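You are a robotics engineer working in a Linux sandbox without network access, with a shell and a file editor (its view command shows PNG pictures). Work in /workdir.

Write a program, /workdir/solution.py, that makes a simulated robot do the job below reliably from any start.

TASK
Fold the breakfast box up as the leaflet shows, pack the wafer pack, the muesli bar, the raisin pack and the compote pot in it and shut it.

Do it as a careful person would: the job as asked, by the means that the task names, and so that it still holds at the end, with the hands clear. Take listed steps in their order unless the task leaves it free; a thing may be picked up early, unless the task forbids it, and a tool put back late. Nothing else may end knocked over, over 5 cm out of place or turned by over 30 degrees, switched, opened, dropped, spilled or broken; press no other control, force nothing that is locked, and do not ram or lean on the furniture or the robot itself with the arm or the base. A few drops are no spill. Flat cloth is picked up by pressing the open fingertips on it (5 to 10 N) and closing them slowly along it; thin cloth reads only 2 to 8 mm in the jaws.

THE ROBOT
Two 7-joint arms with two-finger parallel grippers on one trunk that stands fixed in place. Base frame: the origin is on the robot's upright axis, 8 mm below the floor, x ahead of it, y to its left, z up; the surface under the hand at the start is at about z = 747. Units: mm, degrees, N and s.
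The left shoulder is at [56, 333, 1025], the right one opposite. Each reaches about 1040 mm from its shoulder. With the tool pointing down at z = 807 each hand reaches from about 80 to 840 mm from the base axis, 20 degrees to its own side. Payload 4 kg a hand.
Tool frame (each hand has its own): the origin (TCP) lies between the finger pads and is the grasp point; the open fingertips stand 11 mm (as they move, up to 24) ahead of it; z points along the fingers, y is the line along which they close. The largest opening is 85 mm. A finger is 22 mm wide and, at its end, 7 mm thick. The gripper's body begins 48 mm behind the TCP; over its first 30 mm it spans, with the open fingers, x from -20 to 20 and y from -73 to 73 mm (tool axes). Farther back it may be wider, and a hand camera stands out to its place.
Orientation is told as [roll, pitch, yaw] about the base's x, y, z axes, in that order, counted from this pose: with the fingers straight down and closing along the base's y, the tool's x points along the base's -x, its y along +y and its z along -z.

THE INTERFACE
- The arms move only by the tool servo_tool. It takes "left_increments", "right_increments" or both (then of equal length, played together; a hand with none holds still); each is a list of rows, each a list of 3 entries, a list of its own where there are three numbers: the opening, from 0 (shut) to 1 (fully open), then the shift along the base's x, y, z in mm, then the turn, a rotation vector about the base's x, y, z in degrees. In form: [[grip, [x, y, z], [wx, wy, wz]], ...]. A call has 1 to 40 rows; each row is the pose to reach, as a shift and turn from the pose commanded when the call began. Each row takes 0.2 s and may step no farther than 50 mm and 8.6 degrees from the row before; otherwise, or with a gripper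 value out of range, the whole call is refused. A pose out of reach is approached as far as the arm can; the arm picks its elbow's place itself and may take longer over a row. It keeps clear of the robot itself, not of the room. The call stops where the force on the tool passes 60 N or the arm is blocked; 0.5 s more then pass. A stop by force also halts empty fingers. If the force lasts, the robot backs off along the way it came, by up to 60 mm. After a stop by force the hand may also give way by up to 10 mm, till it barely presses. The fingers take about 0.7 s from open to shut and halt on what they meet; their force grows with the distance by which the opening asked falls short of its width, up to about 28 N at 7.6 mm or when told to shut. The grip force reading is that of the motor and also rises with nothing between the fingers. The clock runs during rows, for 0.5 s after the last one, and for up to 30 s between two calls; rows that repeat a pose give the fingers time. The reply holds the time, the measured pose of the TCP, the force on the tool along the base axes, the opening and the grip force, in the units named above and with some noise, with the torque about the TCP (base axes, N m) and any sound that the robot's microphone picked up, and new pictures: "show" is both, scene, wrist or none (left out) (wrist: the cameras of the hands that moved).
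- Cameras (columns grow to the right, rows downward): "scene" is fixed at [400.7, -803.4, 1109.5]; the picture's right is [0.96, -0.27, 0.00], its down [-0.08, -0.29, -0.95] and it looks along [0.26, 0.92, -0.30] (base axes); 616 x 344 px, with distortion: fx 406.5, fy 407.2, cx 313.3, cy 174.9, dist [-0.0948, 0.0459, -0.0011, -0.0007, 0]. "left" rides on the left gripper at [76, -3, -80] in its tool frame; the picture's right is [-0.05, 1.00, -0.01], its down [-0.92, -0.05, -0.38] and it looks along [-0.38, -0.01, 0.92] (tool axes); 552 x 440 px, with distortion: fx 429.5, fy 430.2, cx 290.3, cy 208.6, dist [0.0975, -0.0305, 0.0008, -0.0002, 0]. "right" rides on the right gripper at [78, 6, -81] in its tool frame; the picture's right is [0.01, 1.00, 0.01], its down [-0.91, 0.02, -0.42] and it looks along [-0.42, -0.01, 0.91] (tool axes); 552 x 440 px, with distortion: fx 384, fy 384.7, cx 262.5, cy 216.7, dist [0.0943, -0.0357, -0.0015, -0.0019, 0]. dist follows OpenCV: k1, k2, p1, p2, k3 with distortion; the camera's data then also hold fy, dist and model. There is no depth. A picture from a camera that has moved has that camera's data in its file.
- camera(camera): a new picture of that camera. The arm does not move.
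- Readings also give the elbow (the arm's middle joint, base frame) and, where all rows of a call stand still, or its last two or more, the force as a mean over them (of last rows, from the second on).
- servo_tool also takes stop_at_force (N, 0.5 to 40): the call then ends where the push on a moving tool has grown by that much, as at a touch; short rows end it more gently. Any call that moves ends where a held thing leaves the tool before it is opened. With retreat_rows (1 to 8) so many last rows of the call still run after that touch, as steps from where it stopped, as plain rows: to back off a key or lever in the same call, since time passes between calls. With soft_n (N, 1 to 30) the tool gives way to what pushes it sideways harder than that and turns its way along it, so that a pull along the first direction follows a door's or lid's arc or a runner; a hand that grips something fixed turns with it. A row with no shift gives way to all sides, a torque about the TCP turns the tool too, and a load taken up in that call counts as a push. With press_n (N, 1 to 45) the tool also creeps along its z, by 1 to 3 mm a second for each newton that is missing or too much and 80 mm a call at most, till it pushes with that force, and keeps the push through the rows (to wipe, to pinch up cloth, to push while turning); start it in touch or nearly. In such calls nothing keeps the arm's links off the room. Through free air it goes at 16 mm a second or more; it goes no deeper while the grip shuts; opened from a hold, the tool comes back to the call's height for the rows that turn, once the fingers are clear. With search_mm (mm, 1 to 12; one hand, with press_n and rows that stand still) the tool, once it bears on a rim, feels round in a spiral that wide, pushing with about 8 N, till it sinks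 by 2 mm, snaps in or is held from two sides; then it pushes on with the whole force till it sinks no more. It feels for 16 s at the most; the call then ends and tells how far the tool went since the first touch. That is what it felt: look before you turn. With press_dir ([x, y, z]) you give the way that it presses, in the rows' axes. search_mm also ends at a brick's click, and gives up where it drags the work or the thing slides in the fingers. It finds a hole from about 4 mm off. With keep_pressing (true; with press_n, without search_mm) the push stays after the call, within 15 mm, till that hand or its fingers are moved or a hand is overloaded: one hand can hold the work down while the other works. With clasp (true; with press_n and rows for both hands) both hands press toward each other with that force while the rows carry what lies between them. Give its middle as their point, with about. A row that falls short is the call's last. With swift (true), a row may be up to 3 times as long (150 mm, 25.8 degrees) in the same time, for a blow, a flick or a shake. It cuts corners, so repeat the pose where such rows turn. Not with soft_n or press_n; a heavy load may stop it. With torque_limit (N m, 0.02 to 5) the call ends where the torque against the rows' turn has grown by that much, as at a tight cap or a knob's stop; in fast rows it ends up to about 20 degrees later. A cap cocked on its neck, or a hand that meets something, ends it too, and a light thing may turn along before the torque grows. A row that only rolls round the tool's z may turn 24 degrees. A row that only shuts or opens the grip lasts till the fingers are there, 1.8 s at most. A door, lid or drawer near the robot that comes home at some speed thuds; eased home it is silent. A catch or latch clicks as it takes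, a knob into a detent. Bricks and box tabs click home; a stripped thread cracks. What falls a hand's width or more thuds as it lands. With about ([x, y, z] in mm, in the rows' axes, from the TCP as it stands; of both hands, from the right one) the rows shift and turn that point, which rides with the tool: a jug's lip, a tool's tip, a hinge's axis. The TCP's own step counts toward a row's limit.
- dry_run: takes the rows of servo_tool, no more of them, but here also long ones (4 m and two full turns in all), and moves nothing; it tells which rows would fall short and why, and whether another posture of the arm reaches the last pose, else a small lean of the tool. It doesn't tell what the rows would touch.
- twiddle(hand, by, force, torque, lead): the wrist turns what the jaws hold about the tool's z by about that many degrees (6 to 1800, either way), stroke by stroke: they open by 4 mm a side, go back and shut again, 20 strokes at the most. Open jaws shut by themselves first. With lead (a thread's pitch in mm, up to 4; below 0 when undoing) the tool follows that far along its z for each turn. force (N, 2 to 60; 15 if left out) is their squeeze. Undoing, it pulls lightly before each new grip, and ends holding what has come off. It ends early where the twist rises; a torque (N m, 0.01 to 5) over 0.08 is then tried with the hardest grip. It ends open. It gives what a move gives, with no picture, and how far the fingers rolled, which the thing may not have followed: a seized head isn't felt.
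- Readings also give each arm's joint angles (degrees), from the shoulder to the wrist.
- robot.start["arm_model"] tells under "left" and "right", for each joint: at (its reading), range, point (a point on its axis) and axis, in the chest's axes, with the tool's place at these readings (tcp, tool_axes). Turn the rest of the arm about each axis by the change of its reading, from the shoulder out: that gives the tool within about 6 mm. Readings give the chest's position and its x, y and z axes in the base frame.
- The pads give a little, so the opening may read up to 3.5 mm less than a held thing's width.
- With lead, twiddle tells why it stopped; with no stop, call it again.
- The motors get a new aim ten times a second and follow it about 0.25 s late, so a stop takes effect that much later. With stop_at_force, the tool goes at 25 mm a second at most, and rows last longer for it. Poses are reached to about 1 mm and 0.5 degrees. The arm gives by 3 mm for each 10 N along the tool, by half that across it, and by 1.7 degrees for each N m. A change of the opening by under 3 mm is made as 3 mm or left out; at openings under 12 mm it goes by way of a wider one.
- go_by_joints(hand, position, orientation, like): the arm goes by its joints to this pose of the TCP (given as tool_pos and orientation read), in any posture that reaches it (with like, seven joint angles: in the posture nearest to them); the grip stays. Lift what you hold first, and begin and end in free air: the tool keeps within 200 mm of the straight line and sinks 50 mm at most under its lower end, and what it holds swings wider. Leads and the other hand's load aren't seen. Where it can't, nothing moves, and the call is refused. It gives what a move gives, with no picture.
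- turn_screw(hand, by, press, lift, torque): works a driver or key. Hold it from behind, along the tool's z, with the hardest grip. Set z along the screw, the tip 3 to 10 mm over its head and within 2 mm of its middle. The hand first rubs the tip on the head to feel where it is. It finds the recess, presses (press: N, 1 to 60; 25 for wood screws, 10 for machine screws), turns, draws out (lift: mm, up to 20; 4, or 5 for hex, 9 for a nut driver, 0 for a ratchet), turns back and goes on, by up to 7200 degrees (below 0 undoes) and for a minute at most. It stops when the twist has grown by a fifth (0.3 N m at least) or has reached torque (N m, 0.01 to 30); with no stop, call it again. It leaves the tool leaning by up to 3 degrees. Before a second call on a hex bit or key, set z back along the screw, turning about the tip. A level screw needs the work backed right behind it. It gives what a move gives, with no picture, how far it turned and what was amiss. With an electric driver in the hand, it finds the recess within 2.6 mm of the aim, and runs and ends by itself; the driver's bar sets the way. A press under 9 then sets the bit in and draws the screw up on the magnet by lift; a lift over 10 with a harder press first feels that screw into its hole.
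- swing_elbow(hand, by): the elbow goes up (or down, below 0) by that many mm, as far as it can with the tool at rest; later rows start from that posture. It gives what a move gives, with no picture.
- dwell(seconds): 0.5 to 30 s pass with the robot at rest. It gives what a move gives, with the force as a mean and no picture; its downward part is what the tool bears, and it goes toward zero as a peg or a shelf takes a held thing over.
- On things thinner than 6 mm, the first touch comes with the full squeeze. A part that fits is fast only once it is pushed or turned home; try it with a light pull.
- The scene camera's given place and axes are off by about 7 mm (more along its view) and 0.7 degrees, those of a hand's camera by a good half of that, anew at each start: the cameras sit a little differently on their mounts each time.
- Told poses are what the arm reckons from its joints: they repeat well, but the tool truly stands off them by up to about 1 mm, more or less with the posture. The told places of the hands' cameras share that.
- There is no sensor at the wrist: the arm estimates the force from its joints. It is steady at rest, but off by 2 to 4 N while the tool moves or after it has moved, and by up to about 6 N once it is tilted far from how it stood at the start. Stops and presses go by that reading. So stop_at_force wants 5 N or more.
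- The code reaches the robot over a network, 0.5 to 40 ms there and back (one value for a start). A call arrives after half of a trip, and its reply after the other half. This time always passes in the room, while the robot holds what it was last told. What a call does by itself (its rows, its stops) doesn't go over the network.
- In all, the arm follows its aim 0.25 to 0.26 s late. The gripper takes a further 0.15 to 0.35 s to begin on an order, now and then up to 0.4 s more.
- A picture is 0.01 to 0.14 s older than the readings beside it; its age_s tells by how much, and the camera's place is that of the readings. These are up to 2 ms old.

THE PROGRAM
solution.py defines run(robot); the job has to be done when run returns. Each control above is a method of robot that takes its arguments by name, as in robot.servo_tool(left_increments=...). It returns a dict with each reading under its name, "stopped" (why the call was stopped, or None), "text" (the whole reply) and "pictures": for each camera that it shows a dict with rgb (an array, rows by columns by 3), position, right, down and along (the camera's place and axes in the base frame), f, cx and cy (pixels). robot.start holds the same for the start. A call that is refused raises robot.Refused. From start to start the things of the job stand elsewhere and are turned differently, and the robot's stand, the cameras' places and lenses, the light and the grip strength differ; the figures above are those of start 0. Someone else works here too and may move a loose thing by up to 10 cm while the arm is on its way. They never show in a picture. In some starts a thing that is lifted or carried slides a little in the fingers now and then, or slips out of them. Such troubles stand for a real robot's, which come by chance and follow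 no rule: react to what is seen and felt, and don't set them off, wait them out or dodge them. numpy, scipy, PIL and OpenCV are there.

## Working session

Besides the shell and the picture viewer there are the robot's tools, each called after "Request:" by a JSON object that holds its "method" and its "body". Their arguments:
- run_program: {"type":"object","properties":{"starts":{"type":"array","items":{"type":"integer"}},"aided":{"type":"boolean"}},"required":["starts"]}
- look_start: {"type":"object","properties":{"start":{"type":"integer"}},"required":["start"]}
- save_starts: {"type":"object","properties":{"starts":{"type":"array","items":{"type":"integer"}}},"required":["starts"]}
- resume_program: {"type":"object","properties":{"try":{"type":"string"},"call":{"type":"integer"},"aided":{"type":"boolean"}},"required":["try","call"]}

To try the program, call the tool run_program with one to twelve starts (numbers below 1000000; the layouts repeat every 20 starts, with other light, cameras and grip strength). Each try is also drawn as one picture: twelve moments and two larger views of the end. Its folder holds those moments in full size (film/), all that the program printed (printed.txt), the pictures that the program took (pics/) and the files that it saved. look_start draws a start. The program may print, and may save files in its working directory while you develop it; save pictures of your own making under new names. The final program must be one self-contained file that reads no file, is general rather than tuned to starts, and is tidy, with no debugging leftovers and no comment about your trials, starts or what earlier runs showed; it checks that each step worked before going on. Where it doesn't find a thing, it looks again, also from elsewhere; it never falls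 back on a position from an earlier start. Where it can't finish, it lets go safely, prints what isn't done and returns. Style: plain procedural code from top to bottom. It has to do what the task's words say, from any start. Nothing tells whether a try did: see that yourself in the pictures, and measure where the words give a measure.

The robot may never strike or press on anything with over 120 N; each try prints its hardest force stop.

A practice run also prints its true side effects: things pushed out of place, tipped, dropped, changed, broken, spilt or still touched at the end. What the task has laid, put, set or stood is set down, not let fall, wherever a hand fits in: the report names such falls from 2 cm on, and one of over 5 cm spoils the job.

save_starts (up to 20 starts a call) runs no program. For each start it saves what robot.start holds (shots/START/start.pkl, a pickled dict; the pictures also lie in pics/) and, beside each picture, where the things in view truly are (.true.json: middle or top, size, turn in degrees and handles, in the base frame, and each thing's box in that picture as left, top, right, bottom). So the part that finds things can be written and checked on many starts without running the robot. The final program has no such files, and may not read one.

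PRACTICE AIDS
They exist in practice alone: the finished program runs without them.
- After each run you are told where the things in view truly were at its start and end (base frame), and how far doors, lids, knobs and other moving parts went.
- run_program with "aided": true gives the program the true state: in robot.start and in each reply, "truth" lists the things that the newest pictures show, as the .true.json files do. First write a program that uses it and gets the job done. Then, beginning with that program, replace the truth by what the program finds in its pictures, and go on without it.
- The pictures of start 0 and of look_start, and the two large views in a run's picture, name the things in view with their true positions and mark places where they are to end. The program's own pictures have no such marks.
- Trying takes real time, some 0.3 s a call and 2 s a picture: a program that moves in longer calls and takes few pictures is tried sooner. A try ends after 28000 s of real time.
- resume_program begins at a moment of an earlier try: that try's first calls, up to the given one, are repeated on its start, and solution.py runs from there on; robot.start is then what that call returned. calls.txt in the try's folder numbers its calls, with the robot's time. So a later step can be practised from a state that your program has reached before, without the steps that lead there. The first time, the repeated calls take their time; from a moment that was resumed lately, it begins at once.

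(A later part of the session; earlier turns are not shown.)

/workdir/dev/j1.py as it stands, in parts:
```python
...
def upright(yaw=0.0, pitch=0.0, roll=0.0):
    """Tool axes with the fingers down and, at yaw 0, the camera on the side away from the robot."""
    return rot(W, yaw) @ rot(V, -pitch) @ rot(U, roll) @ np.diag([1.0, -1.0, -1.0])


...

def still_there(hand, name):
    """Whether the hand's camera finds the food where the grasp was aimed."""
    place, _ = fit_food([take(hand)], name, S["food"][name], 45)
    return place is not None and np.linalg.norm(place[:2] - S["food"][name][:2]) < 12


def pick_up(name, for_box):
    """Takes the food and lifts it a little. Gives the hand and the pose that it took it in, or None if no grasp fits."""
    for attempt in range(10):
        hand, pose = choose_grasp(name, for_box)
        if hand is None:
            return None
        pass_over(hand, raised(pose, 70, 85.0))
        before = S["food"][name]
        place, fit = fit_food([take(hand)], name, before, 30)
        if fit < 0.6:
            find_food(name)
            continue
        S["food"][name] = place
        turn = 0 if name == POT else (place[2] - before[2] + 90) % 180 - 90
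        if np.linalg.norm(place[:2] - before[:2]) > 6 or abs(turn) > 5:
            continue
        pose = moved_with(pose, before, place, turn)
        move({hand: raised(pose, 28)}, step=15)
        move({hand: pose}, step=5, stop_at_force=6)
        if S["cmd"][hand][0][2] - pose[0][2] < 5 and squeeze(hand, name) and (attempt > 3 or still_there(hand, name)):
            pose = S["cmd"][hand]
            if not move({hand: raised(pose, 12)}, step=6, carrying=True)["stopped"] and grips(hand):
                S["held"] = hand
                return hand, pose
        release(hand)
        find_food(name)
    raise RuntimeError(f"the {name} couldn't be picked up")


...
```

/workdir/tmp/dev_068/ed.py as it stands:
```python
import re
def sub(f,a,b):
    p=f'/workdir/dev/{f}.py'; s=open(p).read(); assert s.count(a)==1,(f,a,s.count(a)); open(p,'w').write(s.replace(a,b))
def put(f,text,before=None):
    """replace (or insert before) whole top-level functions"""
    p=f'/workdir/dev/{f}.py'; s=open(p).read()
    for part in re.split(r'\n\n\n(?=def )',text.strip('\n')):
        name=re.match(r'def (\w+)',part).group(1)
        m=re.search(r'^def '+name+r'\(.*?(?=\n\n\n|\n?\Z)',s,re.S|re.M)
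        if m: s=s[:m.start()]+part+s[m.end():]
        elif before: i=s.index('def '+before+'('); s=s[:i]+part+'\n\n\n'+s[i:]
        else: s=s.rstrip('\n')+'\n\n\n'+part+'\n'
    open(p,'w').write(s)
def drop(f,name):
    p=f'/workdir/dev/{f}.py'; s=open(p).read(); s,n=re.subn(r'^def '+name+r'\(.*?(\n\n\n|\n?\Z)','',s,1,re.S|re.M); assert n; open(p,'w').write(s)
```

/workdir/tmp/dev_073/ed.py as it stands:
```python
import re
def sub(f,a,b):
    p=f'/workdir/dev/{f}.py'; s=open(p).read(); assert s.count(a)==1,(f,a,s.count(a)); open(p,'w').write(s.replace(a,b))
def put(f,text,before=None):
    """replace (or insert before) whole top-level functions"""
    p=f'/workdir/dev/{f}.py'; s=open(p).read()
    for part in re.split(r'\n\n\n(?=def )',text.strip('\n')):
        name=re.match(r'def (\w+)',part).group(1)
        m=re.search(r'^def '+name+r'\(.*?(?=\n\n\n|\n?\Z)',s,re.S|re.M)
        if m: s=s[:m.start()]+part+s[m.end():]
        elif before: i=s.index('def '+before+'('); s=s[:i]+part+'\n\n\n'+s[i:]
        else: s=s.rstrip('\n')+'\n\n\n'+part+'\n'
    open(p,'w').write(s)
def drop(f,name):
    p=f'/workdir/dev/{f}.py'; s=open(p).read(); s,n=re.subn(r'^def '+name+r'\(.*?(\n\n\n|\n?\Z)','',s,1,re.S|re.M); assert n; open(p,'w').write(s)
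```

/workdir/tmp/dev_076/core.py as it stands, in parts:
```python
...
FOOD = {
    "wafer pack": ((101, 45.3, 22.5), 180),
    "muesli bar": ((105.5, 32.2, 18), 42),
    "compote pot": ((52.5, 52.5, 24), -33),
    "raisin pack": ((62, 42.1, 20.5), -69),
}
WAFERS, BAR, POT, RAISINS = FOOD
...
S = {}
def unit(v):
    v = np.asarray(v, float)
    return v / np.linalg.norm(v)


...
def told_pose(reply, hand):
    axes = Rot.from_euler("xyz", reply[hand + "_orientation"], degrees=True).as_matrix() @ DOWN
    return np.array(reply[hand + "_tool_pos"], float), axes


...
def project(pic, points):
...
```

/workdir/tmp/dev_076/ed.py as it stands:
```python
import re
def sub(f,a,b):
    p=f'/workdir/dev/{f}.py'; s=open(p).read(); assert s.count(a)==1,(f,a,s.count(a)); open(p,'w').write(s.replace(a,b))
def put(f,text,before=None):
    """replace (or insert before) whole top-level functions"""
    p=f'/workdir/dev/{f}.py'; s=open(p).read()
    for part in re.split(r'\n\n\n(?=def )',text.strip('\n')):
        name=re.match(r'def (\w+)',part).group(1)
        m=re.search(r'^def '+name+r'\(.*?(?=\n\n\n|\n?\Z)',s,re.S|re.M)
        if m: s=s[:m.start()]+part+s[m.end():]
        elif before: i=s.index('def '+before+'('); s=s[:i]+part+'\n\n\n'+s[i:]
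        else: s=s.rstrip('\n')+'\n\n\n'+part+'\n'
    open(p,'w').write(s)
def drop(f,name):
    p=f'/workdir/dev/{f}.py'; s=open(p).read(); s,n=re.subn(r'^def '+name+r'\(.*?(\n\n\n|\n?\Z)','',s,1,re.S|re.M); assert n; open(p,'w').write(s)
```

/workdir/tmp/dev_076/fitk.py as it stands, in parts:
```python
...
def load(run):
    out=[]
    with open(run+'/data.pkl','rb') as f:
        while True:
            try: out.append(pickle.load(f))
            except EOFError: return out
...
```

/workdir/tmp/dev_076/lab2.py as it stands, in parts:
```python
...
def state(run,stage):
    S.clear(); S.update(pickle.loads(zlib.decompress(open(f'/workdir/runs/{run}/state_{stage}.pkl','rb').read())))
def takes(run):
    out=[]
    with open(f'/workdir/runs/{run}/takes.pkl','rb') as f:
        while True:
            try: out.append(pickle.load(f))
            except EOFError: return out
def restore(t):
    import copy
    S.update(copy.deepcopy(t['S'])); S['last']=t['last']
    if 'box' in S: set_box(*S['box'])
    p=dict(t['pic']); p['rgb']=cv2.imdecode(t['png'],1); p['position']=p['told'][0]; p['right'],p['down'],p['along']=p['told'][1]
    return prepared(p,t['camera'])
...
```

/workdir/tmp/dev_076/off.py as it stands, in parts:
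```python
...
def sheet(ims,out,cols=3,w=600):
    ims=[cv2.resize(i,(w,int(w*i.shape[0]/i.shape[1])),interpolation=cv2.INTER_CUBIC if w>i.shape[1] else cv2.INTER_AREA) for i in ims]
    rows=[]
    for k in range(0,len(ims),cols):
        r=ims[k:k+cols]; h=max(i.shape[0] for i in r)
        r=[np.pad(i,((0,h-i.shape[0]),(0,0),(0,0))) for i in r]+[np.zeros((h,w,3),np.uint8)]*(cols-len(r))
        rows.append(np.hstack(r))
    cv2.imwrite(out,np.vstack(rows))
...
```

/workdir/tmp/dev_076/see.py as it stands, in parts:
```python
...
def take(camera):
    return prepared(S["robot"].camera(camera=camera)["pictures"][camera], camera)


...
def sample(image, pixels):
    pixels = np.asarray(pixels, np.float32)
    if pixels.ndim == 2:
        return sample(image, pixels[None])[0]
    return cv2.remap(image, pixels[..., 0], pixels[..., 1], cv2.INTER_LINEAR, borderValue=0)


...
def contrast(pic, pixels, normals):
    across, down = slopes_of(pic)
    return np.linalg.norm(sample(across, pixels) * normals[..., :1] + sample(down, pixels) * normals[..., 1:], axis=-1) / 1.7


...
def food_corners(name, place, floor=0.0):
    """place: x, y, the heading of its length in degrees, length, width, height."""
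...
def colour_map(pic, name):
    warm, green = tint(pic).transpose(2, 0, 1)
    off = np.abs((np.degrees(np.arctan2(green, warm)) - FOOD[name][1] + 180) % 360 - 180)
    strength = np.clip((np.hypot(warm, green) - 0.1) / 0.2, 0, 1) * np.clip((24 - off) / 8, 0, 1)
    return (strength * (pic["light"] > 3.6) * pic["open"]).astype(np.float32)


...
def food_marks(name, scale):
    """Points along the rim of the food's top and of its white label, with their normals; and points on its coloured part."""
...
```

```bash
cd /workdir && ./F food_marks colour_map sample; cat > tmp/q2.py <<'E'
exec(open('/workdir/dev/lab2.py').read())
import glob,os
def cover(pic,name,place):
    x,y,yaw,length,_,h=place
    m=complex(x,y)+food_marks(name,length/FOOD[name][0][0])[2]*np.exp(1j*np.radians(yaw))
    px=project(pic,np.c_[m.real,m.imag,np.full(len(m),S['table']+h)])
    sh=sample(pic['open'],px)>.9
    return (sample(colour_map(pic,name),px)[sh]>.3).sum()/max(sh.sum(),1),sh.mean()
ims=[]
for d in sorted(glob.glob('/workdir/runs/080_*')):
    run=os.path.basename(d); state(run,'survey'); seen=set(); T=takes(run)
    for i,t in enumerate(T):
        if 'still_there' not in t['where']: continue
        p0=restore(T[i-1]); p=restore(t); tcp=np.array(t['last'][t['camera']+'_tool_pos'])
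        name=min(S['food'],key=lambda n:np.linalg.norm(S['food'][n][:2]-tcp[:2]))
        if name in seen: continue
        seen.add(name); pl=S['food'][name]; a=unit((p['position']-tcp)*[1,1,0])[:2]
        print(run[-3:],name[:6],'before %.2f'%cover(p0,name,pl)[0],'shown %.2f'%cover(p,name,pl)[1],' '.join('%d:%.2f'%(s,cover(p,name,np.r_[pl[:2]+s*a,pl[2:]])[0]) for s in(0,-42,-25,25,42)))
        im=p['rgb'][:,:,::-1].copy(); ims.append(np.hstack([im,np.dstack([colour_map(p,name)*p['open']*255]*3).astype(np.uint8)]))
sheet(ims,'/workdir/tmp/a.png',3,400)
E
python3 tmp/q2.py
```

```text
def food_marks(name, scale):
    """Points along the rim of the food's top and of its white label, with their normals; and points on its coloured part."""
    length, width, _ = np.array(FOOD[name][0]) * scale
    if name == POT:
        normals = np.exp(2j * np.pi * np.arange(200) / 200)
        return np.r_[0.5 * normals, 0.39 * normals] * width, np.r_[normals, normals], 0.445 * width * normals
    along, across = np.arange(-length / 2, length / 2, 0.5), 1j * np.arange(-width / 2, width / 2, 0.25)
    points = np.concatenate([along + 1j * k * width for k in (-0.5, -0.1, 0.5)] + [across + k * length for k in (-0.5, 0.5)])
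    return points, np.where(np.arange(len(points)) < 3 * len(along), 1j, 1), np.r_[along, along + 0.42j * width]

def colour_map(pic, name):
    warm, green = tint(pic).transpose(2, 0, 1)
    off = np.abs((np.degrees(np.arctan2(green, warm)) - FOOD[name][1] + 180) % 360 - 180)
    strength = np.clip((np.hypot(warm, green) - 0.1) / 0.2, 0, 1) * np.clip((24 - off) / 8, 0, 1)
    return (strength * (pic["light"] > 3.6) * pic["open"]).astype(np.float32)

def sample(image, pixels):
    pixels = np.asarray(pixels, np.float32)
    if pixels.ndim == 2:
        return sample(image, pixels[None])[0]
    return cv2.remap(image, pixels[..., 0], pixels[..., 1], cv2.INTER_LINEAR, borderValue=0)

241 wafer  before 0.93 shown 0.46 0:0.74 -42:0.10 -25:0.46 25:0.54 42:0.47
241 muesli before 0.99 shown 0.50 0:0.55 -42:0.42 -25:0.27 25:0.36 42:0.26
241 compot before 0.96 shown 0.55 0:0.96 -42:0.48 -25:0.06 25:0.01 42:0.23
241 raisin before 1.00 shown 0.58 0:0.55 -42:0.44 -25:0.62 25:0.18 42:0.07
244 wafer  before 0.39 shown 0.60 0:0.45 -42:0.80 -25:0.50 25:0.33 42:0.23
244 muesli before 1.00 shown 0.59 0:0.38 -42:0.27 -25:0.27 25:0.29 42:0.25
244 compot before 0.96 shown 0.49 0:0.76 -42:0.72 -25:0.09 25:0.12 42:0.19
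244 raisin before 1.00 shown 0.67 0:0.54 -42:0.92 -25:0.80 25:0.05 42:0.04
253 wafer  before 1.00 shown 0.57 0:0.53 -42:0.00 -25:0.15 25:0.47 42:0.53
253 muesli before 1.00 shown 0.62 0:0.54 -42:0.00 -25:0.25 25:0.55 42:0.47
253 compot before 1.00 shown 0.50 0:0.66 -42:0.33 -25:0.04 25:0.02 42:0.27
258 wafer  before 0.90 shown 0.36 0:0.41 -42:0.71 -25:0.48 25:0.23 42:0.20
258 muesli before 1.00 shown 0.43 0:0.58 -42:0.14 -25:0.14 25:0.38 42:0.39
258 compot before 1.00 shown 0.47 0:0.99 -42:0.47 -25:0.00 25:0.00 42:0.24
258 raisin before 1.00 shown 0.59 0:0.60 -42:0.52 -25:0.58 25:0.25 42:0.14
```

View /workdir/tmp/a.png

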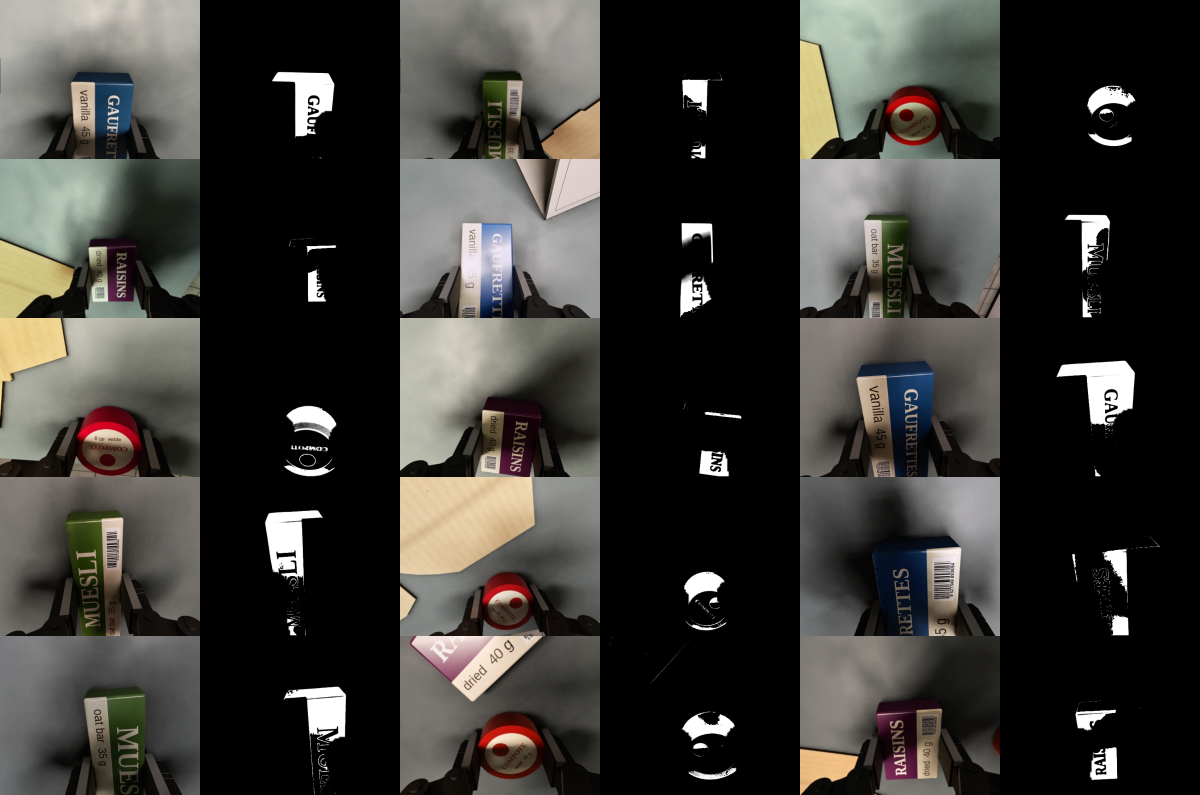

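```bash
cd /workdir && ./F contrast food_corners; cat > tmp/q3.py <<'E'
exec(open('/workdir/dev/lab2.py').read())
import glob,os,sys
def edge(pic,name,place,out):
    c=food_corners(name,place); foot=c[np.argsort(c@(W-out))[:2]]
    line=np.linspace(*foot,24)[2:-2]
    st=np.array([contrast(pic,project(pic,line+s*out),np.array([[0,1.]])) for s in np.arange(-10,10,0.25)])
    return np.percentile(cv2.dilate(st,np.ones((5,1))),15,axis=1).max()
for d in sorted(glob.glob(f'/workdir/runs/{sys.argv[1]}_*')):
    run=os.path.basename(d); state(run,'survey'); seen=set(); T=takes(run)
    for i,t in enumerate(T):
        if 'still_there' not in t['where']: continue
        p=restore(t); tcp=np.array(t['last'][t['camera']+'_tool_pos'])
        name=min(S['food'],key=lambda n:np.linalg.norm(S['food'][n][:2]-tcp[:2]))
        if name in seen or name==POT: continue
        seen.add(name); pl=S['food'][name]; a=unit(told_pose(t['last'],t['camera'])[1][:,0]*[1,1,0])
        print(run[-3:],name[:6],' '.join('%d:%.2f'%(s,edge(p,name,np.r_[pl[:2]+s*a[:2],pl[2:]],a)) for s in(0,-42,-30,-20,20,30,42)))
E
python3 tmp/q3.py 080
```

```text
def contrast(pic, pixels, normals):
    across, down = slopes_of(pic)
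    return np.linalg.norm(sample(across, pixels) * normals[..., :1] + sample(down, pixels) * normals[..., 1:], axis=-1) / 1.7

def food_corners(name, place, floor=0.0):
    """place: x, y, the heading of its length in degrees, length, width, height."""
    x, y, yaw, length, width, height = place
    if name == POT:
        ring = [(np.cos(a) * width / 2, np.sin(a) * width / 2) for a in np.arange(20) * np.pi / 10]
    else:
        ring = [(a * length / 2, b * width / 2) for a, b in ((1, 1), (-1, 1), (-1, -1), (1, -1))]
    return np.array([(*p, w) for w in (0, height) for p in ring]) @ rot(W, yaw).T + [x, y, S["table"] + floor]

241 wafer  0:0.18 -42:0.01 -30:0.00 -20:0.04 20:0.01 30:0.01 42:0.01
241 muesli 0:0.28 -42:0.04 -30:0.02 -20:0.01 20:0.00 30:0.01 42:0.01
241 raisin 0:0.15 -42:0.03 -30:0.03 -20:0.06 20:0.01 30:0.01 42:0.00
244 wafer  0:0.12 -42:0.01 -30:0.00 -20:0.01 20:0.00 30:0.00 42:0.00
244 muesli 0:0.15 -42:0.01 -30:0.01 -20:0.01 20:0.00 30:0.00 42:0.00
244 raisin 0:0.04 -42:0.04 -30:0.02 -20:0.15 20:0.02 30:0.01 42:0.00
253 wafer  0:0.32 -42:0.01 -30:0.01 -20:0.07 20:0.01 30:0.01 42:0.00
253 muesli 0:0.22 -42:0.01 -30:0.01 -20:0.01 20:0.01 30:0.00 42:0.00
258 wafer  0:0.05 -42:0.02 -30:0.01 -20:0.01 20:0.01 30:0.01 42:0.00
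258 muesli 0:0.27 -42:0.02 -30:0.02 -20:0.02 20:0.01 30:0.01 42:0.00
258 raisin 0:0.15 -42:0.02 -30:0.01 -20:0.10 20:0.01 30:0.00 42:0.00
```

```bash
cd /workdir && cat > tmp/e.py <<'E'
exec(open('/workdir/dev/ed.py').read())
put('j1','''def still_there(hand, name):
    """Whether the hand's camera finds an edge of the gripped pack's near end where it should be."""
    pic, corners = take(hand), food_corners(name, S["food"][name])
    out = unit(S["cmd"][hand][1][:, 0] * [1, 1, 0])
    for face in corners[:4], corners[4:]:
        line = np.linspace(*face[np.argsort(face @ out)[2:]], 24)[2:-2]
        edges = np.array([contrast(pic, project(pic, line + k * out), np.array([0, 1])) for k in np.arange(-8, 8, 0.25)])
        if np.percentile(cv2.dilate(edges, np.ones((5, 1))), 15, axis=1).max() > 0.055:
            return True
    return False
''')
sub('j1','(attempt > 3 or still_there(hand, name))','(name == POT or attempt > 2 or still_there(hand, name))')
E
python3 tmp/e.py; cat > tmp/q3.py <<'E'
exec(open('/workdir/dev/lab2.py').read())
import glob,os,sys,json
for d in sorted(glob.glob(f'/workdir/runs/{sys.argv[1]}_*')):
    run=os.path.basename(d); state(run,'survey'); seen=set(); T=takes(run)
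    for i,t in enumerate(T):
        if 'still_there' not in t['where']: continue
        p=restore(t); h=t['camera']; tcp,ax=told_pose(t['last'],h); S['cmd'][h]=tcp,ax,40; take=lambda h:p
        name=min(S['food'],key=lambda n:np.linalg.norm(S['food'][n][:2]-tcp[:2]))
        if name in seen or name==POT: continue
        seen.add(name); pl=S['food'][name]; a=unit(ax[:,0]*[1,1,0]); o=''
        for s in (0,-42,-30,-20,20,30,42):
            S['food'][name]=np.r_[pl[:2]+s*a[:2],pl[2:]]; o+=f' {s}:{int(still_there(h,name))}'
        print(run[-3:],name[:6],o)
f=glob.glob('/workdir/runs/079*/pics/*left.png')[0]; j=json.load(open(f[:-3]+'json'))
state('080_start244','survey'); t=[t for t in takes('080_start244') if 'still_there' in t['where']][0]
t['png']=cv2.imencode('.png',cv2.imread(f)[:,:,::-1])[1]; t['pic'].update({k:j[k] for k in('f','fy','cx','cy','dist')}); t['pic']['told']=np.array(j['position']),np.array([j['right'],j['down'],j['along']])
t['S']['fix']['left']*=0; p=restore(t); take=lambda h:p; S['cmd']['left']=None,upright(0),40
for x in (707.5,665): S['food'][WAFERS]=np.array([x,475,0,96,45,19.]); print('304',x,still_there('left',WAFERS))
E
python3 tmp/q3.py 080; ./M
```

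```text
241 wafer   0:1 -42:0 -30:0 -20:0 20:0 30:0 42:0
241 muesli  0:1 -42:0 -30:1 -20:0 20:0 30:0 42:0
241 raisin  0:1 -42:0 -30:0 -20:0 20:0 30:0 42:0
244 wafer   0:1 -42:0 -30:0 -20:0 20:0 30:0 42:0
244 muesli  0:1 -42:0 -30:0 -20:0 20:0 30:0 42:0
244 raisin  0:1 -42:0 -30:0 -20:1 20:0 30:0 42:0
253 wafer   0:1 -42:0 -30:0 -20:0 20:0 30:0 42:0
253 muesli  0:1 -42:0 -30:0 -20:0 20:0 30:0 42:0
258 wafer   0:0 -42:0 -30:0 -20:0 20:0 30:0 42:0
258 muesli  0:1 -42:0 -30:0 -20:0 20:0 30:0 42:0
258 raisin  0:1 -42:0 -30:0 -20:0 20:0 30:0 42:0
304 707.5 False
304 665 True
```

```bash
cd /workdir && ./M --final && cp solution.py tmp/final_081.py && md5sum solution.py && diff tmp/final_076.py solution.py
```

```text
59cc90297a812abcbbc34f25a7b5396f  solution.py
908a909,920
> def still_there(hand, name):
>     """Whether the hand's camera finds an edge of the gripped pack's near end where it should be."""
>     pic, corners = take(hand), food_corners(name, S["food"][name])
>     out = unit(S["cmd"][hand][1][:, 0] * [1, 1, 0])
>     for face in corners[:4], corners[4:]:
>         line = np.linspace(*face[np.argsort(face @ out)[2:]], 24)[2:-2]
>         edges = np.array([contrast(pic, project(pic, line + k * out), np.array([0, 1])) for k in np.arange(-8, 8, 0.25)])
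>         if np.percentile(cv2.dilate(edges, np.ones((5, 1))), 15, axis=1).max() > 0.055:
>             return True
>     return False
> 
> 
911c923
<     for _ in range(8):
---
>     for attempt in range(10):
928c940
<         if S["cmd"][hand][0][2] - pose[0][2] < 5 and squeeze(hand, name):
---
>         if S["cmd"][hand][0][2] - pose[0][2] < 5 and squeeze(hand, name) and (name == POT or attempt > 2 or still_there(hand, name)):
```

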